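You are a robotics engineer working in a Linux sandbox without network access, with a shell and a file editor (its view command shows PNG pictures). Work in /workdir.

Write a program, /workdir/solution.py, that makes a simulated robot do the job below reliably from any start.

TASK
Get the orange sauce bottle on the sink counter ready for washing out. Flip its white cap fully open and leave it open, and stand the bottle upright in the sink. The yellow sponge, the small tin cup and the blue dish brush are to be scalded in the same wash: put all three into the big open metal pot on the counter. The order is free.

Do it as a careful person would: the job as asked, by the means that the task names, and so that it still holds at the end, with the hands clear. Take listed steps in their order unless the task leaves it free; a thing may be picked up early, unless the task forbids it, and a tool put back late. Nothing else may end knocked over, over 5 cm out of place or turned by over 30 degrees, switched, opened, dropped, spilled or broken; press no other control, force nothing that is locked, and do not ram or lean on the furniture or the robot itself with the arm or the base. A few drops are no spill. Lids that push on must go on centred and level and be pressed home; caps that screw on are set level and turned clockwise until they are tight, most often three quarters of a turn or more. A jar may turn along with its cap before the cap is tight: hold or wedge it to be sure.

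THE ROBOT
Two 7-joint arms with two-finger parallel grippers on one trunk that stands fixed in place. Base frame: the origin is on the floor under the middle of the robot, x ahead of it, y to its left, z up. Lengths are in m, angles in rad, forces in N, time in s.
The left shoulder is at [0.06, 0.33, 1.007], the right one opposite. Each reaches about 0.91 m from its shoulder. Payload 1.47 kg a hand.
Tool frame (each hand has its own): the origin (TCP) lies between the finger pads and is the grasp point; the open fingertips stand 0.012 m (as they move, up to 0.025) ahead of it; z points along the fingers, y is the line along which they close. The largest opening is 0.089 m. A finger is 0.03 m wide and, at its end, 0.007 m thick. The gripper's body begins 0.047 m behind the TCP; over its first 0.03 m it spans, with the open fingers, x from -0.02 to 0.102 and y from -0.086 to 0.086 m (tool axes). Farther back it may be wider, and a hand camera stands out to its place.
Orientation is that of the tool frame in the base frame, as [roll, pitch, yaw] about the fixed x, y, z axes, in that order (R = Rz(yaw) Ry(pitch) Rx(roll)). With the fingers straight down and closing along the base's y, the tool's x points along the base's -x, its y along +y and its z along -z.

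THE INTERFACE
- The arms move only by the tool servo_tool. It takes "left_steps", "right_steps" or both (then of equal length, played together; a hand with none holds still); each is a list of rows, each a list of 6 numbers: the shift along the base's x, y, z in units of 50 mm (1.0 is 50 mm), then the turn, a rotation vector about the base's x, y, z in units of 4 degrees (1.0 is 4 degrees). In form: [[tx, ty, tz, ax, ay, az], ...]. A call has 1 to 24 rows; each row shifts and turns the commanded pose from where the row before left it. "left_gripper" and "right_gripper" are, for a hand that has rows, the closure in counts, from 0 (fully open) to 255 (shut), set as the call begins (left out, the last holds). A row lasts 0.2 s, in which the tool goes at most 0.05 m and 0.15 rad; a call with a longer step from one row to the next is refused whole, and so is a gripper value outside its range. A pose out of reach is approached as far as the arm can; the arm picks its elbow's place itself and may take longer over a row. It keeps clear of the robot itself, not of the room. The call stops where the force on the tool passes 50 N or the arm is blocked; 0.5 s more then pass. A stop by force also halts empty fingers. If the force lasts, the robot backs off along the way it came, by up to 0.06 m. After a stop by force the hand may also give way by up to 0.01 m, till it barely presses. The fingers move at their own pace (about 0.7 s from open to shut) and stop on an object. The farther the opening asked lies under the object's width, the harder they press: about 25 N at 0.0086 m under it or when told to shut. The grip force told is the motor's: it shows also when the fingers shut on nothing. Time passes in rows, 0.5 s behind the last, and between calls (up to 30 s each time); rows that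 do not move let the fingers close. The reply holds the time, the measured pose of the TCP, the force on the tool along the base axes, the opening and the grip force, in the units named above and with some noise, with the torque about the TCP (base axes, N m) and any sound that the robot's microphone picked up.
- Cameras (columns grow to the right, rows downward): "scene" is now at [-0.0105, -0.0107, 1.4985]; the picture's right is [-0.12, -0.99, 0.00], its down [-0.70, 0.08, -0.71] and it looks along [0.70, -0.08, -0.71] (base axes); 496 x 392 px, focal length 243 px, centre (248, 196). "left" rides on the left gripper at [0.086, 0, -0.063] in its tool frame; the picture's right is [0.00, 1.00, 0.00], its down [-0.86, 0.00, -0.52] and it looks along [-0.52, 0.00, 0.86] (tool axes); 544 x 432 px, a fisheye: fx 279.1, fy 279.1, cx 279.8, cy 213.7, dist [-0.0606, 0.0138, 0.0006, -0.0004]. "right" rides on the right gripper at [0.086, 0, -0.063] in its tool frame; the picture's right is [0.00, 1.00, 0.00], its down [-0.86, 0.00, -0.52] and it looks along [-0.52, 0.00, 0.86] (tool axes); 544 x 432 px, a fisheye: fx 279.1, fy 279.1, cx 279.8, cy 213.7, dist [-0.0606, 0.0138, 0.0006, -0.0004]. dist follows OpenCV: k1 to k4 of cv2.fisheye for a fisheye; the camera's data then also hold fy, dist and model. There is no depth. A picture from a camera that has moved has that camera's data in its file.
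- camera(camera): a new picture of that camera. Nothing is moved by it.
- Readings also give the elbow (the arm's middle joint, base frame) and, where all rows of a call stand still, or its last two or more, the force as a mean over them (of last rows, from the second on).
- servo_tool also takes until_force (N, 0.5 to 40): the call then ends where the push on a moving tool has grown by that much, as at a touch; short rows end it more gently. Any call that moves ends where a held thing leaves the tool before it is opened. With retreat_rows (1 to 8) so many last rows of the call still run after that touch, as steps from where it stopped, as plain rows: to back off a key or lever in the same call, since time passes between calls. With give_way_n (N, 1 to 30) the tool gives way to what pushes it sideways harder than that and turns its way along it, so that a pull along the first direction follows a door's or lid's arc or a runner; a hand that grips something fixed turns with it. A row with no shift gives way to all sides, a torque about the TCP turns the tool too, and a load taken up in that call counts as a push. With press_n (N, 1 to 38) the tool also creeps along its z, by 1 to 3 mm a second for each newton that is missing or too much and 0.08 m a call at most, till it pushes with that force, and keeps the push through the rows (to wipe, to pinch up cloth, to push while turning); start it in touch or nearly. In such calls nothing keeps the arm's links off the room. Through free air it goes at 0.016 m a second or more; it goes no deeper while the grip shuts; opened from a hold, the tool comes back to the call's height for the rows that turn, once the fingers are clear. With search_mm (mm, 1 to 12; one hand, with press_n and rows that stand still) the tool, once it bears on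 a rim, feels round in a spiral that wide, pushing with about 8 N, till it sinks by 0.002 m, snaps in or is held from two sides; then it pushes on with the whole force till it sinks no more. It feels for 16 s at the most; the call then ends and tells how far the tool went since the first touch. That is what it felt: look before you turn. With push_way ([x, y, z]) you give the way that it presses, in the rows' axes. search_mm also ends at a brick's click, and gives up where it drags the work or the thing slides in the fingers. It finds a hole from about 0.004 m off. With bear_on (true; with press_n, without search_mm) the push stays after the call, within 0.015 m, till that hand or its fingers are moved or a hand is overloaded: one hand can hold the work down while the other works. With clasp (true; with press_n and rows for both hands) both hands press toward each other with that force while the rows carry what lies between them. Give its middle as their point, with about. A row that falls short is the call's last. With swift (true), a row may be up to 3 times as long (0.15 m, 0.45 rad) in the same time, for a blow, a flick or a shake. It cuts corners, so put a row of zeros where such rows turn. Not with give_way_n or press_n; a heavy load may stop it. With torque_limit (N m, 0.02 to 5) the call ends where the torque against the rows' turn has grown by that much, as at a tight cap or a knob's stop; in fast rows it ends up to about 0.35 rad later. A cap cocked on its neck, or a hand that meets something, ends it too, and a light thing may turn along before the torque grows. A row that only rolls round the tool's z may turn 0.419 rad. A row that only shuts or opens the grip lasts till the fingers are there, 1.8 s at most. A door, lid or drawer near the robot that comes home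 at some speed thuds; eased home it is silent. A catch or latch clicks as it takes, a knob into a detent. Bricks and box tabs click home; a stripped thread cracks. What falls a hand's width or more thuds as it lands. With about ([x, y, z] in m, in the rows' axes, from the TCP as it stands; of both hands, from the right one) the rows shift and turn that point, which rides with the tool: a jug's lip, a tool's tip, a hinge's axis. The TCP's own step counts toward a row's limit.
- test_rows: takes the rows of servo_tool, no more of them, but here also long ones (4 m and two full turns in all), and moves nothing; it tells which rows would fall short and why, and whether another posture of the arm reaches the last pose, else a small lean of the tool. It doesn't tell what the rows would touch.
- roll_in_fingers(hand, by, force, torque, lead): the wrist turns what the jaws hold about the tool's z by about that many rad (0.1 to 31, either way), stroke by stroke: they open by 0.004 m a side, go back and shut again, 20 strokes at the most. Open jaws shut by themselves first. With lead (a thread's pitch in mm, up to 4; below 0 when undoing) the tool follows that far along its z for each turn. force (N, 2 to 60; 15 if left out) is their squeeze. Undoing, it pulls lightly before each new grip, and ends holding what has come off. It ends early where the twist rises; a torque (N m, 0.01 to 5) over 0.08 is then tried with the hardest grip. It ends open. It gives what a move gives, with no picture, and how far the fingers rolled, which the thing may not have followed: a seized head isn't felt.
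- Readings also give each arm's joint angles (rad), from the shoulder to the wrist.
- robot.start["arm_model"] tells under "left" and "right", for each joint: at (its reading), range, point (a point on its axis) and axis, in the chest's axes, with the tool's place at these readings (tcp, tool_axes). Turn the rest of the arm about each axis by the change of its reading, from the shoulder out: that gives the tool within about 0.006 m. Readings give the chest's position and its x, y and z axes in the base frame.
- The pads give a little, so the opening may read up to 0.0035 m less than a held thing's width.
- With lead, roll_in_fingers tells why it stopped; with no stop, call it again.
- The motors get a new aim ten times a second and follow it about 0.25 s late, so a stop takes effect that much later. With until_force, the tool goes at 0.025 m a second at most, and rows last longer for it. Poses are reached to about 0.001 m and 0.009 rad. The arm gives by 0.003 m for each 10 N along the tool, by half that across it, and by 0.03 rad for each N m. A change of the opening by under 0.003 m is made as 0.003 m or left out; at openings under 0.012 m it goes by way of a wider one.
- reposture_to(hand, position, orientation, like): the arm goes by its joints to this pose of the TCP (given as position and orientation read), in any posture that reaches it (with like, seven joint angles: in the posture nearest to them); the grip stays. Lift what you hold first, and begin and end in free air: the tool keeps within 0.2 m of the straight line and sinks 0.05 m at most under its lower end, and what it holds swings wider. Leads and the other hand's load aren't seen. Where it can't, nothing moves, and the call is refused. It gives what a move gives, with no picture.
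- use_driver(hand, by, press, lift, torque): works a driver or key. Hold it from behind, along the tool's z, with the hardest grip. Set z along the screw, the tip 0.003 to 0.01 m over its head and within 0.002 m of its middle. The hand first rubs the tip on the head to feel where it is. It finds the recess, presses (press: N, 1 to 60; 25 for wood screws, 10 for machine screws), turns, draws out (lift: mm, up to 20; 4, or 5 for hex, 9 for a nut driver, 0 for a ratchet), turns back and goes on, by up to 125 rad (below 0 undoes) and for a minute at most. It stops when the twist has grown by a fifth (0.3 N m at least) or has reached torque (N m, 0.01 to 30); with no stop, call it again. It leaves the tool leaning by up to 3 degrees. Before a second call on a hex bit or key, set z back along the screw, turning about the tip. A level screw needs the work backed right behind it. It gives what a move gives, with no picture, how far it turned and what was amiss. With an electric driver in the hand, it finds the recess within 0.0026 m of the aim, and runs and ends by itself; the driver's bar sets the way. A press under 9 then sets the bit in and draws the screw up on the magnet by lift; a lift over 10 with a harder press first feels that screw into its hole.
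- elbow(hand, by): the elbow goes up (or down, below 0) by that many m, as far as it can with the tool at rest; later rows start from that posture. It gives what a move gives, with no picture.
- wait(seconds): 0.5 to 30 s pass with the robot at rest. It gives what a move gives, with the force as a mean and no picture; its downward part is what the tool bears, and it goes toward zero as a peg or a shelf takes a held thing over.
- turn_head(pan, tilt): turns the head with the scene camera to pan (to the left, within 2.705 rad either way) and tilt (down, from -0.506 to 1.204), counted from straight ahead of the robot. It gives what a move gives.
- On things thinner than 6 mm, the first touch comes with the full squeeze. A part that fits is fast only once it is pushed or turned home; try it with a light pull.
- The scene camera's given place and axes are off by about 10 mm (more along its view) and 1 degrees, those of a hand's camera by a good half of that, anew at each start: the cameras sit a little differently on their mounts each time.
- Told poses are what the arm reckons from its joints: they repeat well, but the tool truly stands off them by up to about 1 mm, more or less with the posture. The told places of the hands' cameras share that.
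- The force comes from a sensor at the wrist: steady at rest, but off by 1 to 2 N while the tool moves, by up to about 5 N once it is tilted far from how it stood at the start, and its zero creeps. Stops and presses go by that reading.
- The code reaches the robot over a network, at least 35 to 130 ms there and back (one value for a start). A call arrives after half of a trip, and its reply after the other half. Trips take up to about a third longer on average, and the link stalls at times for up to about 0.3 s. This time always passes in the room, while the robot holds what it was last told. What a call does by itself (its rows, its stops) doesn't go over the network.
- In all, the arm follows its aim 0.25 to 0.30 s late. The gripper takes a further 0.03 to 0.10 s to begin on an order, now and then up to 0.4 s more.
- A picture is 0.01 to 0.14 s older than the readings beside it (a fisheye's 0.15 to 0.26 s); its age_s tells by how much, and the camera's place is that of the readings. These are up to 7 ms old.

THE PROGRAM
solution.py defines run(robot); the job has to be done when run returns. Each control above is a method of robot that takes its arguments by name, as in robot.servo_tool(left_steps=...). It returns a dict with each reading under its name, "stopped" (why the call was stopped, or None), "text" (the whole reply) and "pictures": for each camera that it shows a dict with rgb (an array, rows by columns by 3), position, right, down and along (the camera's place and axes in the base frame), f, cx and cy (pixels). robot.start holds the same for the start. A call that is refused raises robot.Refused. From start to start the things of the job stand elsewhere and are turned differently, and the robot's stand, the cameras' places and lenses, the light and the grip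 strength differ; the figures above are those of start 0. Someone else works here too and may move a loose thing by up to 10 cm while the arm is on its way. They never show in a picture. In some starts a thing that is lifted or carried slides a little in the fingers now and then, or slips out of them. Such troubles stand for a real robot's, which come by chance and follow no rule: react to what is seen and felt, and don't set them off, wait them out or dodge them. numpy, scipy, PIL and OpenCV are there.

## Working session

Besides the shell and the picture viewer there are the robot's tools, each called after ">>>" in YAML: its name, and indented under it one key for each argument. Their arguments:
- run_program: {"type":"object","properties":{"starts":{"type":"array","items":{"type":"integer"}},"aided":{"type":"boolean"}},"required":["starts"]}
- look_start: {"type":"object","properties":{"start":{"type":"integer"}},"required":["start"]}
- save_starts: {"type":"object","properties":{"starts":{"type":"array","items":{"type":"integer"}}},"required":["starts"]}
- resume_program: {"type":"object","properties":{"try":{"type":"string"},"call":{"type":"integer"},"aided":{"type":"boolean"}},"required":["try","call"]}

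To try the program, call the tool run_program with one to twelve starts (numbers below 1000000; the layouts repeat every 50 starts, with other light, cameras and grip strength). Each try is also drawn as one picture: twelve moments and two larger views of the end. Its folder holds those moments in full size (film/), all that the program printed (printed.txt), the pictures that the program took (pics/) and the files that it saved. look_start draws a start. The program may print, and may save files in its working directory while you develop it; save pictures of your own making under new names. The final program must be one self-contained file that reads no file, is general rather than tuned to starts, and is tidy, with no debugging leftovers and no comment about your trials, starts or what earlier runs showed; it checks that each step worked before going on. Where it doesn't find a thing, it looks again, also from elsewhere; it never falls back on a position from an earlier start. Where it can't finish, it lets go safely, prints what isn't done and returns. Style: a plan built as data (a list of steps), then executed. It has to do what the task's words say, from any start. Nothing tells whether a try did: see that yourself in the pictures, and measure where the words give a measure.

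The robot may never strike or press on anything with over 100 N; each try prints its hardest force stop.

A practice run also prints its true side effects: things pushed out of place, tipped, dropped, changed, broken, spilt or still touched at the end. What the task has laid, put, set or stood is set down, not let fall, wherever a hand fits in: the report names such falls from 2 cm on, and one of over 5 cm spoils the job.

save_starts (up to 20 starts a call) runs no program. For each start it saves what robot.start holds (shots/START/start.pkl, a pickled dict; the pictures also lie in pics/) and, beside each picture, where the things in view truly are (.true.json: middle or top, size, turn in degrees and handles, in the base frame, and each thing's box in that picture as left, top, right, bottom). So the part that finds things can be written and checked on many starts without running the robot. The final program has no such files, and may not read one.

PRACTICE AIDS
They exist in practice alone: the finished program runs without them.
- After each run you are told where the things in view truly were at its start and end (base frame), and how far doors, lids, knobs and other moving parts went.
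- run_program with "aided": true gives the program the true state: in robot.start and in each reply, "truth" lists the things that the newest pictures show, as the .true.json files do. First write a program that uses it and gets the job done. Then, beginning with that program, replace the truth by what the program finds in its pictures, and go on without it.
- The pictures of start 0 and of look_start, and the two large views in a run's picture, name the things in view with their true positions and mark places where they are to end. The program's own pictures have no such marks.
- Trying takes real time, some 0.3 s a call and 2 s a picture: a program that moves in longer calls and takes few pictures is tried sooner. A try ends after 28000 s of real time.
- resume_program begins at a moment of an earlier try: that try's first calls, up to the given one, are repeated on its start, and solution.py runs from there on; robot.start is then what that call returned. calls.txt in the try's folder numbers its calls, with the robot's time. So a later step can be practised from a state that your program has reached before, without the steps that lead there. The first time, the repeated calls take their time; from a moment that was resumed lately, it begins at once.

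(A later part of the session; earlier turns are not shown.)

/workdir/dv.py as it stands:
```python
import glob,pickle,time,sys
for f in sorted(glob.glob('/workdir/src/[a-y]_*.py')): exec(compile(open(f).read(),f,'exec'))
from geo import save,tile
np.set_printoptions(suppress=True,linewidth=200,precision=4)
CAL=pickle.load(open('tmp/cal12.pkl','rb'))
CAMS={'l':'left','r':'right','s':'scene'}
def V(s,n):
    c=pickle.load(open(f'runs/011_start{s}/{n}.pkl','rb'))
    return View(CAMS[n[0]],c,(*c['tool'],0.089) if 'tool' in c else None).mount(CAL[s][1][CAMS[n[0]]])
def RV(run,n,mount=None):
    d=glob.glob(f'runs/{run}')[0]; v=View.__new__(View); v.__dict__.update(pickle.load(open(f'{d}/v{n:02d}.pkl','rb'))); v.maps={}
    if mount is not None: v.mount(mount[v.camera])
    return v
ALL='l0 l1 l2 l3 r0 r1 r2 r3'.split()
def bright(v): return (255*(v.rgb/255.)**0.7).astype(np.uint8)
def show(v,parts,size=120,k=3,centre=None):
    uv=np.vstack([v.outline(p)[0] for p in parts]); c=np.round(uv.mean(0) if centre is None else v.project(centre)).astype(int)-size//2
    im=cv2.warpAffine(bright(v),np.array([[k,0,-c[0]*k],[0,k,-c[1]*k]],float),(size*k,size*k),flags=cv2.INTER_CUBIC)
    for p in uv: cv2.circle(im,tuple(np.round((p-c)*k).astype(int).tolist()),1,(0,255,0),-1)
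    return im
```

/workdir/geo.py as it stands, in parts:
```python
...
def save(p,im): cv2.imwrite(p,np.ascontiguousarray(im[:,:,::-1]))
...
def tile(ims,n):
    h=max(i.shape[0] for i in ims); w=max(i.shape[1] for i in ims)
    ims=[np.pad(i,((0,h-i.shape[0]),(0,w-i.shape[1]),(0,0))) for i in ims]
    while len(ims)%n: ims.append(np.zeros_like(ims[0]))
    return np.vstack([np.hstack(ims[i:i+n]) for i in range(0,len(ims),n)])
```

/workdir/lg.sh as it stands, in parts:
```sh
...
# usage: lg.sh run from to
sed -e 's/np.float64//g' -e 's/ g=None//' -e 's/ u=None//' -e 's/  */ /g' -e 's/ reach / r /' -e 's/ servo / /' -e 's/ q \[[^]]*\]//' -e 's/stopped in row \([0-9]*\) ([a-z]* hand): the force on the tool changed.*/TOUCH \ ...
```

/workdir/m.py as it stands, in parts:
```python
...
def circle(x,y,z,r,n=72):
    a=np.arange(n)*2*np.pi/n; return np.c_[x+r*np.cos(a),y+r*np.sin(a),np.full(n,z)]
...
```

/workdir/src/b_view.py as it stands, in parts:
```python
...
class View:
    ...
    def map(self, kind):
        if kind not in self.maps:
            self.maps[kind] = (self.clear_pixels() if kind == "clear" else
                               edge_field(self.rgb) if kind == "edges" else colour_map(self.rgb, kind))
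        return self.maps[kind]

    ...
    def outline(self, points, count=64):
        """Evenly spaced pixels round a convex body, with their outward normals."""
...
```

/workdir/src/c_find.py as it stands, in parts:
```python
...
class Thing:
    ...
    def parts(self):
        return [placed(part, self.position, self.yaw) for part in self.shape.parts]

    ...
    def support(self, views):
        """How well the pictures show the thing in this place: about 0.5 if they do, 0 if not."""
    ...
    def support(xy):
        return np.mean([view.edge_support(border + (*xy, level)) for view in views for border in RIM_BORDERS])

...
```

View /workdir/tmp/a.png

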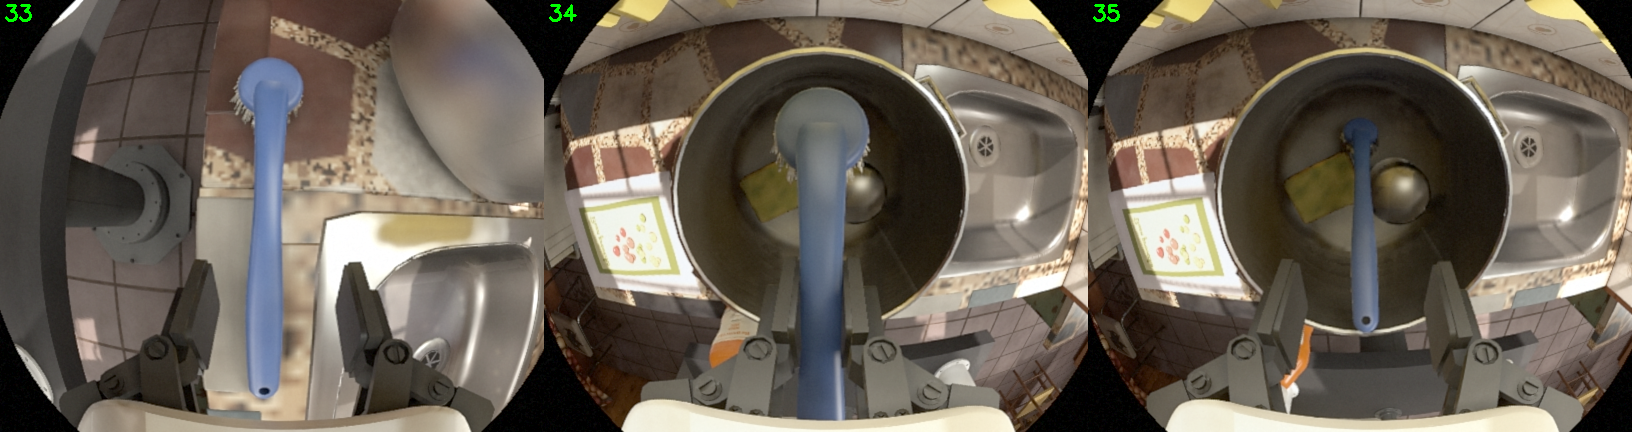

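```bash
cd /workdir; grep -n "CONFIRM brush" runs/025_start14/log.txt | cut -c1-170; grep -h "CONFIRM brush" runs/02[0-5]_*/log.txt | sed 's/np.float64//g; s/.*cert//' | tr -d '()[],' | awk 'NF==2{print ($1<$2?$1:$2)}' | sort -n | tr '\n' ' '; cat > tmp/t2.py <<'E'
import sys; sys.path.insert(0,'/workdir')
from dv import *
b=Thing('brush',np.array([0.4565,-0.0436,0.8307]),89.8); ims=[];ms=[]
for n in (32,33):
    v=RV('025_start14',n); im=bright(v).copy()
    for p in b.parts():
        for q in v.outline(p)[0]: cv2.circle(im,tuple(np.round(q).astype(int).tolist()),1,(0,255,0),-1)
    ims+=[im,np.repeat((v.map('blue')*255).astype(np.uint8)[...,None],3,2)]
    print([ (round(d,3),round(replace(b,position=b.position+(0,d,0)).support([v]),2)) for d in np.arange(-0.06,0.021,0.005)])
save('tmp/a.png',tile(ims,2))
E
python3 tmp/t2.py | sed 's/np.float64//g'
```

```text
127:CONFIRM brush [ 0.4613 -0.0042  0.8307] yaw 89.8 lid 0 shift [ 0.3 -0.2  0. ] -0.3 cert [np.float64(0.6)]
132:CONFIRM brush [ 0.4612 -0.0044  0.8307] yaw 89.7 lid 0 shift [-0.2 -0.2  0. ] -0.0 cert [np.float64(0.6), np.float64(0.01)]
173:CONFIRM brush [ 0.4564 -0.0437  0.8307] yaw 89.9 lid 0 shift [0.  0.6 0. ] -0.2 cert [np.float64(0.38)]
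178:CONFIRM brush [ 0.4565 -0.0436  0.8307] yaw 89.8 lid 0 shift [0.1 0.2 0. ] -0.0 cert [np.float64(0.38), np.float64(0.31)]
-0.11 -0.1 -0.07 -0.0 0.01 0.03 0.06 0.1 0.31 0.33 0.36 0.39 0.41 0.41 0.44 0.45 0.45 0.48 0.51 0.52 0.52 0.53 0.53 0.54 0.55 0.55 0.55 0.55 0.55 0.55 0.56 0.56 0.56 0.57 0.57 0.57 0.57 0.57 0.57 0.58 0.58 0.58 0.58 0.58 0.58 0.58 0.58 0.58 0.58 0.58 0.59 0.59 0.59 0.59 0.59 0.59 0.59 0.59 0.59 0.6 0.6 0.6 0.6 0.6 0.61 0.61 0.61 0.61 0.61 0.61 0.61 [((-0.06), 0.41), ((-0.055), 0.43), ((-0.05), 0.44), ((-0.045), 0.44), ((-0.04), 0.43), ((-0.035), 0.45), ((-0.03), 0.53), ((-0.025), 0.53), ((-0.02), 0.44), ((-0.015), 0.41), ((-0.01), 0.38), ((-0.005), 0.37), ((-0.0), 0.38), ((0.005), 0.34), ((0.01), 0.29), ((0.015), 0.27), ((0.02), 0.27)]
[((-0.06), 0.34), ((-0.055), 0.36), ((-0.05), 0.38), ((-0.045), 0.39), ((-0.04), 0.4), ((-0.035), 0.41), ((-0.03), 0.45), ((-0.025), 0.49), ((-0.02), 0.39), ((-0.015), 0.35), ((-0.01), 0.34), ((-0.005), 0.31), ((-0.0), 0.31), ((0.005), 0.27), ((0.01), 0.23), ((0.015), 0.19), ((0.02), 0.21)]
```

View /workdir/tmp/a.png

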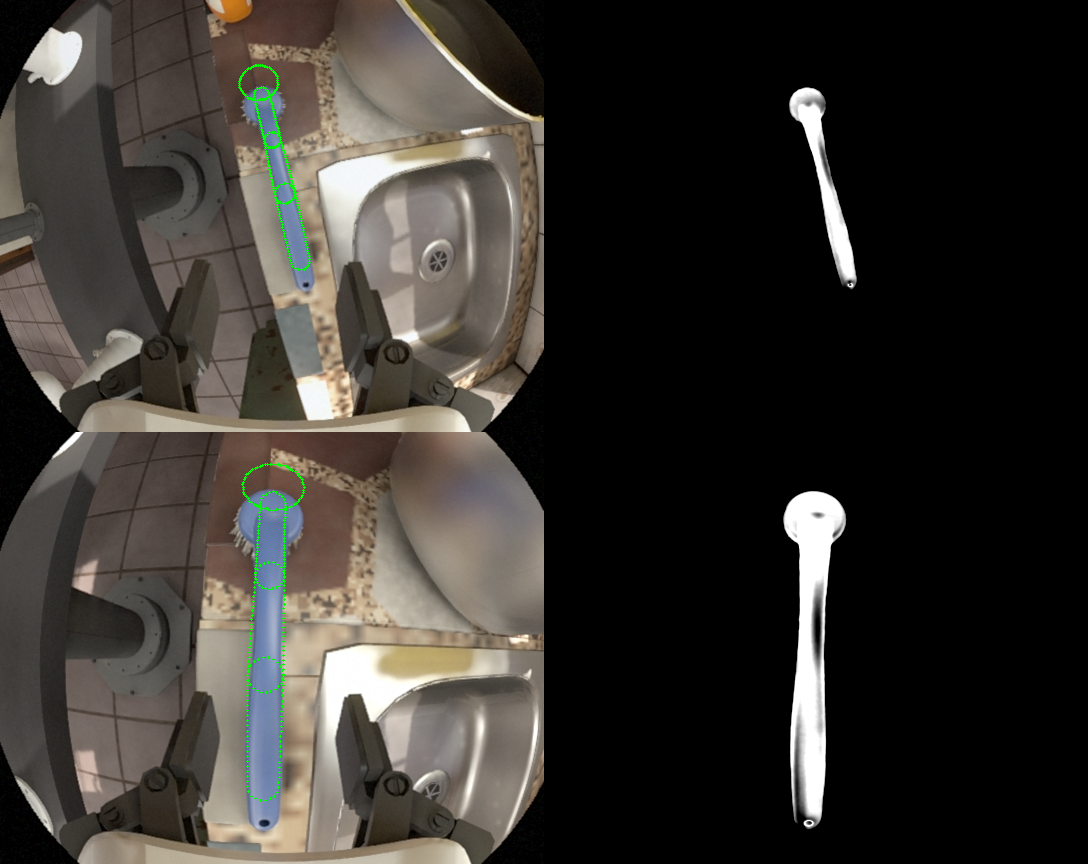

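```bash
cd /workdir && wc -l src/*.py && cat src/c_find.py
```

```text
   65 src/a_geometry.py
  219 src/b_view.py
  233 src/c_find.py
  284 src/d_room.py
  285 src/e_plan.py
   96 src/f_body.py
  426 src/g_job.py
   79 src/z_debug.py
 1687 total


# ---------------------------------------------------------------- the things

BASIN = np.array([0.148, 0.198])                            # half sizes of the sink's opening
BASIN_DEPTH = 0.127
DRAIN = np.array([0.047, 0.004, -BASIN_DEPTH])
FRONT, BACK, RIGHT, LEFT = -0.259, 0.239, -0.289, 0.872     # counter edges, from the sink's middle
TOWEL = 0.56                                                # where the tea towel begins, on the left
POT_RADIUS, POT_HEIGHT, POT_FLOOR = 0.120, 0.182, 0.004
RIM_BORDERS = [ring(POT_RADIUS + half, POT_HEIGHT, 60) for half in (-0.002, 0.002)]
HANDLE = np.array([0.136, 0.031, 0.160])                    # end of a handle's bar, in the pot's axes
CAP_RADIUS, CAP, LID = 0.0202, (0.180, 0.1932), (0.1951, 0.2024)    # with their least and greatest heights
HINGE = np.array([-0.0201, 0.0, 0.1962])                    # the thumb tab points along +x
LID_STOP = 150.0
BOTTLE_WEIGHT = 5.6


def oval(half_x, half_y, z, power=2.7):
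    unit = ring(1.0, 0.0, 32)[:, :2]
    unit /= (np.abs(unit) ** power).sum(1, keepdims=True) ** (1 / power)
    return np.column_stack([unit * (half_x, half_y), np.full(len(unit), z)])


def knob(x, z, radius):
    return np.vstack([ring(radius, z, 16), ring(0.6 * radius, z + 0.006, 8),
                      ring(0.6 * radius, z - 0.006, 8)]) + (x, 0, 0)


def lid(angle):
    """Lid and thumb tab, opened by an angle."""
    swing = turn((0, -1, 0), angle)
    return [(part - HINGE) @ swing.T + HINGE for part in (
        np.vstack([ring(CAP_RADIUS, z) for z in LID]), block((0.018, 0.0245), (-0.007, 0.007), (LID[0], 0.198)))]


@dataclass
class Shape:
    parts: list             # convex pieces, standing on z = 0
    colour: str             # None for bare metal
    level: float            # height at which it is searched for
    size: float             # radius over which its colour is gathered
    turns: tuple            # first guesses of its turn, from the long axis of its colour
    posts: list             # x, y, radius and height of upright cylinders that cover it
    sure: float             # support from which it counts as found


CUP = np.vstack([ring(0.0398, 0), ring(0.0385, 0.047), ring(0.0357, 0.0535), ring(0.029, 0.0562)])
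SHAPES = {  # each thing as it stands, and the other ways in which the cup may come to rest
    "sponge": Shape([block((-0.044, 0.044), (-0.030, 0.030), (0.0, 0.026))], "yellow", 0.015, 0.06, (0, 60, 120),
                    [(x, 0, 0.038, 0.03) for x in (-0.018, 0.018)], 0.30),
    "cup": Shape([CUP], None, 0.03, 0.04, (0,), [(0, 0, 0.04, 0.057)], 0.42),
    "cup, mouth up": Shape([(0, 0, 0.0562) - CUP], None, 0.03, 0.04, (0,), [(0, 0, 0.04, 0.057)], 0.42),
    "cup, on its side": Shape([(CUP - 0.028 * UP) @ turn((0, 1, 0), 91.6).T + 0.039 * UP], None, 0.039, 0.04,
                              tuple(range(0, 360, 20)), [(0, 0, 0.049, 0.079)], 0.50),
    "brush": Shape([np.vstack([knob(-0.111, 0.006, 0.0114), knob(-0.027, 0.018, 0.011)]),
                    np.vstack([knob(-0.027, 0.018, 0.011), knob(0.032, 0.031, 0.0085)]),
                    np.vstack([knob(0.032, 0.031, 0.0085), knob(0.084, 0.031, 0.008)]),
                    knob(0.099, 0.030, 0.021)], "blue", 0.02, 0.25, (0, 180),
                   [(x, 0, 0.014, 0.04) for x in np.arange(-0.11, 0.08, 0.02)] + [(0.099, 0, 0.027, 0.04)], 0.30),
    "bottle": Shape([np.vstack([oval(0.0255, 0.0403, 0.004), oval(0.0253, 0.0402, 0.119), oval(0.0242, 0.0384, 0.135),
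                                oval(0.0194, 0.022, 0.164, 2.2), ring(0.015, 0.175)]),
                     np.vstack([ring(CAP_RADIUS, z) for z in CAP])], "orange", 0.145, 0.04,
                    (0, 45, 90, 135), [(0, y, 0.028, 0.16) for y in (-0.015, 0.015)] + [(0, 0, 0.026, 0.207)], 0.30),
}


@dataclass
class Thing:
    form: str               # its key in SHAPES
    position: np.ndarray    # middle of its underside
    yaw: float
    lid_angle: float = 0.0

    @property
    def name(self):
        return self.form.split(",")[0]

    @property
    def shape(self):
        return SHAPES[self.form]

    def parts(self):
        return [placed(part, self.position, self.yaw) for part in self.shape.parts]

    def points(self):
        bristles = [ring(0.024, 0.002, 12) + (0.099, 0, 0)] if self.name == "brush" else []
        return np.vstack(self.parts() + [placed(part, self.position, self.yaw) for part in bristles])

    def frame(self):
        return Pose(self.position, turn(UP, self.yaw))

    def posts(self):
        posts = np.array(self.shape.posts + [(0, 0, 0.062, 0.235)] * (self.lid_angle > 0))
        feet = placed(posts[:, :3] * (1, 1, 0), self.position, self.yaw)
        return np.column_stack([feet[:, :2], posts[:, 2], feet[:, 2] + posts[:, 3]])

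    def support(self, views):
        """How well the pictures show the thing in this place: about 0.5 if they do, 0 if not."""
        colour, parts = self.shape.colour, self.parts()
        if self.name == "bottle":
            cap = np.vstack([parts[1], placed(lid(0)[0], self.position)]) if self.lid_angle == 0 else parts[1]
            scores = [(v.colour_support(parts[0], colour) + v.edge_support(parts[0]) + v.edge_support(cap)) / 3
                      for v in views]
        elif colour:
            scores = [np.mean([v.colour_support(part, colour) for part in parts]) for v in views]
        else:
            scores = [v.edge_support(parts[0]) for v in views]
        return float(np.mean(scores))

    def fitted(self, views, step=0.003):
        """The same thing, shifted and turned to where the pictures show it best."""
        def moved(q):
            return replace(self, position=np.r_[q[:2], self.position[2]], yaw=wrap(q[2]) if len(q) > 2 else 0.0)
        count = 2 if len(self.shape.turns) == 1 else 3
        return moved(climb(lambda q: moved(q).support(views),
                           np.r_[self.position[:2], self.yaw][:count], (step, step, 1000 * step)[:count]))

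    def refitted(self, views):
        """Fitted to the views, in whichever of its look-alike forms they show best."""
        forms = [form for form in SHAPES if form.startswith(self.name) and SHAPES[form].turns == self.shape.turns]
        return max((replace(self, form=form).fitted(views) for form in forms), key=lambda thing: thing.support(views))

    def certainty(self, views):
        """Support, counted over the part of the thing that the pictures can show."""
        return self.support(views) / max(0.5, np.mean([view.shows(self.points()) for view in views]))

    def is_pattern(self, views):
        """Whether its place looks alike from all sides, as a print on the surface does and bare metal doesn't."""
        patch = Grid(*(self.position[:2, None] + (-0.03, 0.03)), 0.002).at(self.position[2])
        greys = [view.from_above(view.rgb, patch).mean(2) for view in views]
        likeness = np.corrcoef([(grey - cv2.GaussianBlur(grey, (0, 0), 4)).ravel() for grey in greys])
        return self.shape.colour is None and np.median(likeness[np.triu_indices(len(views), 1)]) > 0.55


def find_sink(views, level):
    """The middle of the sink's opening, from its outline and the edges of the counter."""
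    grid = Grid((0.25, 1.15), (-0.8, 0.8), 0.002)
    circle = ring(1.0, 0.0, 500)[:, :2]
    unit = circle / (circle ** 4).sum(1, keepdims=True) ** 0.25
    normals = unit ** 3 / BASIN
    points, normals = [unit * BASIN], [normals / np.linalg.norm(normals, axis=1, keepdims=True)]
    for start, end, normal in (((FRONT, RIGHT), (FRONT, 0.4), (1, 0)), ((BACK, RIGHT), (BACK, 0.4), (1, 0)),
                               ((FRONT, RIGHT), (BACK, RIGHT), (0, 1))):
        points.append(np.linspace(start, end, 120))
        normals.append(np.tile(normal, (120, 1)))
    score = grid.match(sum(grid.edges(view, level) for view in views), np.vstack(points), np.vstack(normals))
    return np.r_[grid.peaks(score, 1)[0], level] if score.max() > 0.25 * len(views) else None


def find_pot(views, grid, level):
    """The middle of the pot's underside, from its bright rim."""
    rim = ring(POT_RADIUS, POT_HEIGHT, 300)
    score = grid.match(sum(grid.edges(view, level + POT_HEIGHT) for view in views), rim, rim / POT_RADIUS)

    def support(xy):
        return np.mean([view.edge_support(border + (*xy, level)) for view in views for border in RIM_BORDERS])

    best = climb(support, grid.peaks(score, 1)[0], (0.002, 0.002))
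    return np.r_[best, level] if support(best) > 0.2 else None


def find_handles(pot, views):
    """The azimuth of the pot's handles."""
    bar = np.vstack([ring(0.0035, 0, 8)[:, [0, 2, 1]] + HANDLE * (1, end, 1) for end in (-1, 1)])
    return max(range(0, 180, 2), key=lambda azimuth: sum(
        view.edge_support(placed(bar, pot, azimuth + half)) for view in views for half in (0, 180)))


def pot_has_left(pot, view):
    """Whether the view would show the pot's rim, and doesn't."""
    rim = ring(POT_RADIUS, POT_HEIGHT, 60)

    def support(xy):
        return max(view.edge_support(border + (*xy, pot[2])) for border in RIM_BORDERS)

    share = view.shows(rim + pot)
    best = climb(support, pot[:2], (0.002, 0.002))
    return share > 0.4 and (support(best) < 0.25 * share or np.linalg.norm(best - pot[:2]) > 0.01)


def guesses_by_colour(form, views, grid, level):
    """Where and how a coloured thing may stand on a level surface."""
    shape, guesses = SHAPES[form], []
    for points in (grid.at(level + shape.level), grid.at(level + 0.7 * shape.level)):
        clear = np.array([grid.clear(view, points) for view in views])
        seen = np.array([view.from_above(view.map(shape.colour), points) for view in views])
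        share = (clear * seen).sum(0) / (clear.sum(0) + 0.3)
        smooth = cv2.GaussianBlur(share, (0, 0), 5)
        for peak in grid.peaks(smooth * (smooth > 0.1) - (smooth <= 0.1), 6):
            weights = share ** 2 * (np.hypot(grid.x - peak[0], grid.y - peak[1]) < shape.size)
            if weights.sum() > 30:
                spots, weights = points[..., :2].reshape(-1, 2), weights.ravel()
                middle = np.average(spots, 0, weights)
                axis = azimuth_of(np.linalg.eigh(np.cov(spots.T, aweights=weights))[1][:, 1])
                if all(np.linalg.norm(middle - other.position[:2]) > 0.008 for other in guesses):
                    guesses += [Thing(form, np.r_[middle, level], axis + angle) for angle in shape.turns]
    return guesses


def tab_support(bottle, views):
    """How much better the shut cap's outline fits with a thumb tab on the side of bottle.yaw than without."""
    disc, tab = (placed(part, bottle.position, bottle.yaw) for part in lid(0))
    cap = np.vstack([disc, bottle.parts()[1]])
    total = 0.0
    for view in views:
        for part, other, sign, count in ((tab, cap, 1, 32), (cap, tab, -1, 128)):
            pixels, normals = view.outline(part, count)
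            hull = cv2.convexHull(view.project(other).astype(np.float32))
            depth = np.array([cv2.pointPolygonTest(hull, tuple(pixel), True) for pixel in pixels.tolist()])
            total += sign * view.edges_along(pixels, normals)[sign * depth < -1.5].sum()
    return total / len(views)


def cap_as_seen(bottle, views):
    """The bottle with its thumb tab on the side and its lid at the angle that the views show."""
    def support(part, place, yaw=0.0):
        off_level = max(0.0, abs(place[2] - bottle.position[2]) - 0.002)
        return np.mean([view.edge_support(placed(part, place, yaw)) for view in views]) - 200 * off_level

    def best_fit(part):
        place = climb(lambda q: support(part, q), bottle.position, (0.001,) * 3)
        return support(part, place), place

    base = SHAPES["bottle"].parts[1]
    (shut, shut_place), (bare, place) = best_fit(np.vstack([base, lid(0)[0]])), best_fit(base)
    if shut > bare:
        place, angle = shut_place, 0.0
        half = max((0, 180), key=lambda half: tab_support(Thing("bottle", place, bottle.yaw + half), views))
    else:
        half, _, angle = max(product((0, 180), range(-6, 7, 3), range(21, 166, 3)),
                             key=lambda q: support(lid(q[2])[0], place, bottle.yaw + q[0] + q[1]))
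    return Thing("bottle", np.r_[place[:2], bottle.position[2]], wrap(bottle.yaw + half), float(angle))
```

```bash
cd /workdir && cat tmp/t2.py; echo ------; cat tmp/cupfind.py; echo ------; cat dv.py; echo -----; cat build.sh; ls; ls runs 2>/dev/null | tail -40
```

```text
import sys; sys.path.insert(0,'/workdir')
from dv import *
b=Thing('brush',np.array([0.4565,-0.0436,0.8307]),89.8); ims=[];ms=[]
for n in (32,33):
    v=RV('025_start14',n); im=bright(v).copy()
    for p in b.parts():
        for q in v.outline(p)[0]: cv2.circle(im,tuple(np.round(q).astype(int).tolist()),1,(0,255,0),-1)
    ims+=[im,np.repeat((v.map('blue')*255).astype(np.uint8)[...,None],3,2)]
    print([ (round(d,3),round(replace(b,position=b.position+(0,d,0)).support([v]),2)) for d in np.arange(-0.06,0.021,0.005)])
save('tmp/a.png',tile(ims,2))
------
import os,sys,re; sys.path.insert(0,'/workdir'); os.environ['OMP_NUM_THREADS']=os.environ['OPENBLAS_NUM_THREADS']='1'
from dv import *
import multiprocessing as mp
cv2.setNumThreads(1)
def nums(s): return np.array([float(x) for x in re.findall(r'-?\d+\.?\d*(?:e-?\d+)?',s)])
def surveys(run):
    L=open(f'runs/{run}/log.txt').read().split('\n'); out=[]; last=0; potted=False
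    for i,l in enumerate(L):
        if l.startswith('  view'): last=int(l.split()[1])
        if l.startswith('INPOT cup True'): potted=True
        if l.startswith('SURVEY') and not potted:
            sink=nums(l.split('pot')[0]); pot=sink+nums(l.split('pot')[1].split('{')[0])
            m={k:nums(re.search(f"'{k}': array\\((.*?)\\)",l).group(1))/1000 for k in('left','right')}
            room=Room(sink); room.pot=pot; room.handles=130; old=None
            for t in L[i+1:i+5]:
                if t.startswith('    '):
                    v=nums(t); n=t.split()[0]
                    if n.startswith('cup'): old=v[:3]
                    else: room.things[n]=Thing(n,v[:3],v[3])
                else: break
            out.append((run,last,room,m,old))
    return out
def one(a):
    run,last,room,m,old=a; views=[RV(run,n,m) for n in range(last-8,last+1)]; t=time.time(); found=[]
    for th in room.first_guesses('cup',views,room.grid(room.level),room.level):
        sh=room.views_of(th,views)
        if len(sh)>=2 and room.could_stand(th):
            th=th.fitted(sh,0.005); sh=room.views_of(th,views)
            if len(sh)>=2 and room.could_stand(th): c=th.certainty(sh); found.append(((c-0.2)*np.sqrt(len(sh)),c,len(sh),th))
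    found.sort(key=lambda e:-e[0]); b=found[0][3]
    show=found[:1]+[e for e in found if e[3].form!=b.form][:1]+[e for e in found if np.linalg.norm(e[3].position-b.position)>0.04][:1]
    return f"{run} v{last} old {None if old is None else old[:2]} | "+' | '.join(f"{th.form[5:8] or 'dn'} {th.position[:2].round(3)} {th.yaw:.0f} c{c:.2f} n{n} s{s:.2f}" for s,c,n,th in show)+f' {time.time()-t:.0f}s'
if __name__=='__main__':
    jobs=[x for p in sys.argv[2:] for r in sorted(glob.glob('runs/'+p)) for x in surveys(r[5:])[slice(*eval(sys.argv[1]))]]
    with mp.Pool(2) as P:
        for s in P.imap(one,jobs): print(s,flush=True)
------
import glob,pickle,time,sys
for f in sorted(glob.glob('/workdir/src/[a-y]_*.py')): exec(compile(open(f).read(),f,'exec'))
from geo import save,tile
np.set_printoptions(suppress=True,linewidth=200,precision=4)
CAL=pickle.load(open('tmp/cal12.pkl','rb'))
CAMS={'l':'left','r':'right','s':'scene'}
def V(s,n):
    c=pickle.load(open(f'runs/011_start{s}/{n}.pkl','rb'))
    return View(CAMS[n[0]],c,(*c['tool'],0.089) if 'tool' in c else None).mount(CAL[s][1][CAMS[n[0]]])
def RV(run,n,mount=None):
    d=glob.glob(f'runs/{run}')[0]; v=View.__new__(View); v.__dict__.update(pickle.load(open(f'{d}/v{n:02d}.pkl','rb'))); v.maps={}
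    if mount is not None: v.mount(mount[v.camera])
    return v
ALL='l0 l1 l2 l3 r0 r1 r2 r3'.split()
def bright(v): return (255*(v.rgb/255.)**0.7).astype(np.uint8)
def show(v,parts,size=120,k=3,centre=None):
    uv=np.vstack([v.outline(p)[0] for p in parts]); c=np.round(uv.mean(0) if centre is None else v.project(centre)).astype(int)-size//2
    im=cv2.warpAffine(bright(v),np.array([[k,0,-c[0]*k],[0,k,-c[1]*k]],float),(size*k,size*k),flags=cv2.INTER_CUBIC)
    for p in uv: cv2.circle(im,tuple(np.round((p-c)*k).astype(int).tolist()),1,(0,255,0),-1)
    return im
-----
#!/bin/sh
cd /workdir; if [ "$1" = final ]; then cat src/[a-y]_*.py > solution.py; else cat src/[a-z]_*.py > solution.py; fi; python3 -m py_compile solution.py; wc -l solution.py
__pycache__
build.sh
c12.py
cal.py
d.py
dv.py
e1.py
e2.py
ed.py
edge.py
fake.py
geo.py
kin.py
lg.sh
m.py
m2.py
m3.py
m4.py
mover.py
p.py
pics
runs
sheet.py
shots
solution.py
src
start0
t.py
tmp
v.py
v2.py
x1.py
xlib.py
021_start150
021_start153
021_start156
021_start159
021_start160
021_start161
021_start163
021_start165
021_start167
021_start202
021_start218
021_start251
022_start104
022_start163
022_start218
022_start251
022_start62
022_start7
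023_start0
023_start1
023_start2
023_start3
023_start4
023_start5
023_start6
023_start9
024_start1
024_start10
024_start11
024_start12
024_start2
024_start3
024_start4
024_start5
025_start13
025_start14
025_start15
025_start17
025_start19
025_start8
```

```bash
cd /workdir && cat src/a_geometry.py src/b_view.py
```

```text
from collections import Counter
from contextlib import contextmanager
from dataclasses import dataclass, replace
from functools import lru_cache, partial
from itertools import islice, product
from typing import Callable

import cv2
import numpy as np
from scipy.optimize import least_squares, minimize
from scipy.spatial.transform import Rotation

UP = np.array([0.0, 0.0, 1.0])


# ---------------------------------------------------------------- geometry

def heading(azimuth):
    """Level unit vector; all angles in this program are in degrees."""
    a = np.radians(azimuth)
    return np.array([np.cos(a), np.sin(a), 0.0])


def azimuth_of(vector):
    return float(np.degrees(np.arctan2(vector[1], vector[0])))


def wrap(angle):
    return (angle + 180.0) % 360.0 - 180.0


def turn(axis, angle):
    return Rotation.from_rotvec(np.asarray(axis, float) * np.radians(angle)).as_matrix()


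def hand_axes(camera_side, lean=0.0, toward=None):
    """Tool axes with the fingers down and the camera on the given side,
    then leaned so that the fingers point toward an azimuth."""
    x = heading(camera_side)
    down = np.column_stack([x, np.cross(-UP, x), -UP])
    return turn(heading((camera_side if toward is None else toward) - 90.0), lean) @ down


def ring(radius, z, count=36):
    a = np.arange(count) * 2 * np.pi / count
    return np.column_stack([radius * np.cos(a), radius * np.sin(a), np.full(count, float(z))])


def block(xs, ys, zs):
    return np.array([(x, y, z) for x in xs for y in ys for z in zs], float)


def placed(points, position, yaw=0.0):
    return points @ turn(UP, yaw).T + position


def climb(score, start, steps):
    """Parameters near start at which score is greatest."""
    best, steps = np.array(start, float), np.array(steps, float)
    for scale in (1.0, 0.4):
        simplex = np.vstack([np.zeros(len(best)), scale * np.eye(len(best))])
        found = minimize(lambda u: -score(best + u * steps), simplex[0], method="Nelder-Mead",
                         options={"initial_simplex": simplex, "xatol": 0.03, "fatol": 1.0})
        best = best + found.x * steps
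    return best


# ---------------------------------------------------------------- pictures

class View:
    """One picture, with the geometry of its camera."""

    def __init__(self, camera, picture, hand=None):
        self.camera, self.hand, self.rgb = camera, hand, np.ascontiguousarray(picture["rgb"])
        self.told_position = np.array(picture["position"], float)
        self.told_axes = np.array([picture[k] for k in ("right", "down", "along")], float)
        self.focal = np.array([picture["f"], picture.get("fy", picture["f"])], float)
        self.centre = np.array([picture["cx"], picture["cy"]], float)
        self.dist = np.array(picture["dist"], float) if picture.get("model") == "fisheye" else None
        self.mount(np.zeros(6))

    def mount(self, error):
        """Correct the camera's place by a shift and a turn in its own axes."""
        self.position = self.told_position + error[:3] @ self.told_axes
        self.axes = Rotation.from_rotvec(error[3:]).as_matrix().T @ self.told_axes
        self.maps = {}
        return self

    def bend(self, angle):
        k, a2 = self.dist, angle * angle
        return 1 + a2 * (k[0] + a2 * (k[1] + a2 * (k[2] + a2 * k[3])))

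    def project(self, points):
        q = (np.asarray(points, float) - self.position) @ self.axes.T
        if self.dist is None:
            return self.centre + self.focal * q[..., :2] / np.maximum(q[..., 2:], 1e-3)
        r = np.linalg.norm(q[..., :2], axis=-1, keepdims=True) + 1e-12
        angle = np.minimum(np.arctan2(r, q[..., 2:]), 1.7)
        return self.centre + self.focal * q[..., :2] / r * angle * self.bend(angle)

    def rays(self, pixels):
        m = (np.asarray(pixels, float) - self.centre) / self.focal
        r = np.linalg.norm(m, axis=-1, keepdims=True) + 1e-12
        angle = np.arctan(r)
        if self.dist is not None:
            for _ in range(10):
                angle = r / self.bend(angle)
        return np.concatenate([m / r * np.sin(angle), np.cos(angle)], axis=-1) @ self.axes

    def on_level(self, pixels, z):
        d = self.rays(pixels)
        return self.position + d * (z - self.position[2]) / d[..., 2:]

    def clear_pixels(self):
        """1 where the picture shows the room, 0 on its border and on the camera's own fingers."""
        valid = np.zeros(self.rgb.shape[:2], np.uint8)
        valid[2:-2, 2:-2] = 1
        if self.dist is not None:
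            rows, cols = np.indices(valid.shape)
            valid[np.hypot(cols - self.centre[0], rows - self.centre[1]) > 1.0 * self.focal[0]] = 0
        if self.hand is not None:
            valid[int(0.88 * len(valid)):] = 0
            position, axes, width = self.hand
            tip = 0.027 - 0.013 * (width / 0.089) ** 2
            for side in (-1, 1):
                inner = side * (width / 2 - 0.002)
                for part in (block((-0.017, 0.017), (inner, inner + side * 0.014), (tip, -0.04)),
                             block((-0.02, 0.02), (inner, inner + side * 0.04), (-0.032, -0.07))):
                    corners = self.project(part @ axes.T + position).astype(np.int32)
                    cv2.fillConvexPoly(valid, cv2.convexHull(corners), 0)
        return valid.astype(np.float32)

    def map(self, kind):
        if kind not in self.maps:
            self.maps[kind] = (self.clear_pixels() if kind == "clear" else
                               edge_field(self.rgb) if kind == "edges" else colour_map(self.rgb, kind))
        return self.maps[kind]

    def from_above(self, image, points):
        """The image as seen at a grid of points in the room."""
        return sample(image, self.project(points))

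    def outline(self, points, count=64):
        """Evenly spaced pixels round a convex body, with their outward normals."""
        hull = cv2.convexHull(self.project(points).astype(np.float32))[:, 0]
        hull = np.vstack([hull, hull[:1]])
        run = np.r_[0, np.cumsum(np.linalg.norm(np.diff(hull, axis=0), axis=1))]
        at = np.arange(count) * run[-1] / count
        pixels = np.column_stack([np.interp(at, run, hull[:, 0]), np.interp(at, run, hull[:, 1])])
        along = np.roll(pixels, -1, 0) - np.roll(pixels, 1, 0)
        along /= np.linalg.norm(along, axis=1, keepdims=True) + 1e-9
        return pixels, np.column_stack([along[:, 1], -along[:, 0]])

    def edges_along(self, pixels, normals):
        field = sample(self.map("edges"), pixels)
        along = field[..., 0] * (normals[:, 0] ** 2 - normals[:, 1] ** 2) + field[..., 1] * 2 * normals.prod(1)
        return along * sample(self.map("clear"), pixels)

    def edge_support(self, points):
        """How well edges in the picture follow the outline of a convex body."""
        return float(np.mean(self.edges_along(*self.outline(points))))

    def colour_support(self, points, colour):
        """How well a colour ends at the outline of a convex body."""
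        pixels, normals = self.outline(points)
        steps = np.array([1.0, 2.0, 4.0])[:, None, None] * normals
        drop = sample(self.map(colour), pixels - steps) - sample(self.map(colour), pixels + steps)
        return float(np.mean(drop * sample(self.map("clear"), pixels)))

    def shows(self, points):
        """Share of the points that lie in the clear part of the picture."""
        return float(np.mean(sample(self.map("clear"), self.project(points))))


def sample(image, pixels):
    pixels = np.asarray(pixels, np.float32)
    if pixels.ndim == 2:
        return sample(image, pixels[None])[0]
    return cv2.remap(image, pixels[..., 0], pixels[..., 1], cv2.INTER_LINEAR)


def edge_field(rgb):
    """Edge direction as a doubled angle, scaled by the edge's strength among its neighbours."""
    image = cv2.GaussianBlur(np.sqrt(rgb.astype(np.float32) + 4), (0, 0), 1.0)
    gx, gy = cv2.Sobel(image, -1, 1, 0) / 8, cv2.Sobel(image, -1, 0, 1) / 8
    strength = np.sqrt((gx * gx + gy * gy).sum(2)) + 1e-6
    scale = strength * (cv2.GaussianBlur(strength, (0, 0), 5.0) + 0.1 + 0.3 * strength)
    return np.dstack([(gx * gx - gy * gy).sum(2) / scale, 2 * (gx * gy).sum(2) / scale])


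def ramp(values, low, high):
    return np.clip((values - low) / (high - low), 0, 1)


COLOURS = {  # hue, half width of the hue, saturation from which it counts
    "yellow": (52, 15, 0.50),
    "orange": (22, 10, 0.66),
    "blue": (222, 18, 0.35),
}


def colour_map(rgb, name):
    image = cv2.GaussianBlur(rgb.astype(np.float32) / 255, (0, 0), 0.8)
    hue, saturation, value = cv2.split(cv2.cvtColor(image, cv2.COLOR_RGB2HSV))
    middle, width, least = COLOURS[name]
    return (ramp(np.abs(wrap(hue - middle)), width + 4, width - 2)
            * ramp(saturation, least - 0.08, least + 0.08) * ramp(value, 0.08, 0.16)).astype(np.float32)


class Grid:
    """A level grid of points; rows run along x and columns along y."""

    def __init__(self, x_range, y_range, step):
        self.step = step
        self.x, self.y = np.meshgrid(np.arange(*x_range, step), np.arange(*y_range, step), indexing="ij")

    def at(self, z):
        return np.dstack([self.x, self.y, np.full_like(self.x, z)])

    def edges(self, view, z):
        points = self.at(z)
        return edge_field(view.from_above(view.rgb, points)) * self.clear(view, points)[..., None]

    @staticmethod
    def clear(view, points):
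        return cv2.erode(view.from_above(view.map("clear"), points), np.ones((5, 5), np.uint8))

    def match(self, field, points, normals):
        """Mean edge support for a level curve, for each place of its origin on the grid."""
        cells = np.round(points[:, :2] / self.step).astype(int)
        reach = np.abs(cells).max(0)
        kernels = np.zeros((2, *(2 * reach + 1)), np.float32)
        where = tuple((cells + reach).T)
        np.add.at(kernels[0], where, normals[:, 1] ** 2 - normals[:, 0] ** 2)
        np.add.at(kernels[1], where, 2 * normals[:, 0] * normals[:, 1])
        return sum(cv2.filter2D(field[..., k], -1, kernels[k], borderType=cv2.BORDER_CONSTANT)
                   for k in (0, 1)) / len(points)

    def peaks(self, score, count):
        top = np.flatnonzero(score >= cv2.dilate(score, np.ones((9, 9), np.uint8)))
        top = top[np.argsort(-score.ravel()[top])[:count]]
        return np.column_stack([self.x.ravel()[top], self.y.ravel()[top]])


def calibrate(views, level):
    """The counter's height and each camera's mounting error, found by making
    the pattern of the counter top agree in all views."""
    grid = Grid((0.3, 1.05), (-0.7, 0.7), 0.0012)
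    points = grid.at(level)
    features = []
    for view in views:
        grey = cv2.cvtColor(view.from_above(view.rgb, points), cv2.COLOR_RGB2GRAY)
        mask = (grid.clear(view, points) > 0.5).astype(np.uint8)
        keys, codes = cv2.SIFT_create(3000, contrastThreshold=0.02).detectAndCompute(
            cv2.createCLAHE(3.0, (6, 6)).apply(grey), mask)
        spots = sample(points.astype(np.float32), [key.pt for key in keys]).astype(float)
        features.append((spots, view.project(spots), codes))
    pairs = []
    for i, (spots, pixels, codes) in enumerate(features):
        for j, (other_spots, other_pixels, other_codes) in enumerate(features[:i]):
            near = np.linalg.norm(spots[:, None, :2] - other_spots[None, :, :2], axis=2) < 0.04
            matches = cv2.BFMatcher().knnMatch(codes, other_codes, 2, mask=near.astype(np.uint8))
            good = np.array([(m[0].queryIdx, m[0].trainIdx) for m in matches
                             if len(m) == 2 and m[0].distance < 0.65 * m[1].distance])
            if len(good) >= 10:
                pairs.append((views[i], pixels[good[:, 0]], views[j], other_pixels[good[:, 1]]))
    cameras = sorted({view.camera for view in views})
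    spread = np.r_[0.003, np.tile([0.006] * 3 + [0.012] * 3, len(cameras))]

    def apply(x):
        errors = {camera: x[1 + 6 * k:7 + 6 * k] for k, camera in enumerate(cameras)}
        for view in views:
            view.mount(errors[view.camera])
        return level + x[0], errors

    def misfit(x):
        z = apply(x)[0]
        return np.concatenate([(a.on_level(p, z) - b.on_level(q, z))[:, :2].ravel() / 0.001
                               for a, p, b, q in pairs] + [x / spread])

    x = np.zeros(len(spread))
    for scale in (4.0, 1.0, 0.7):
        x = least_squares(misfit, x, loss="cauchy", f_scale=scale, x_scale=0.01).x
    return apply(x)
```

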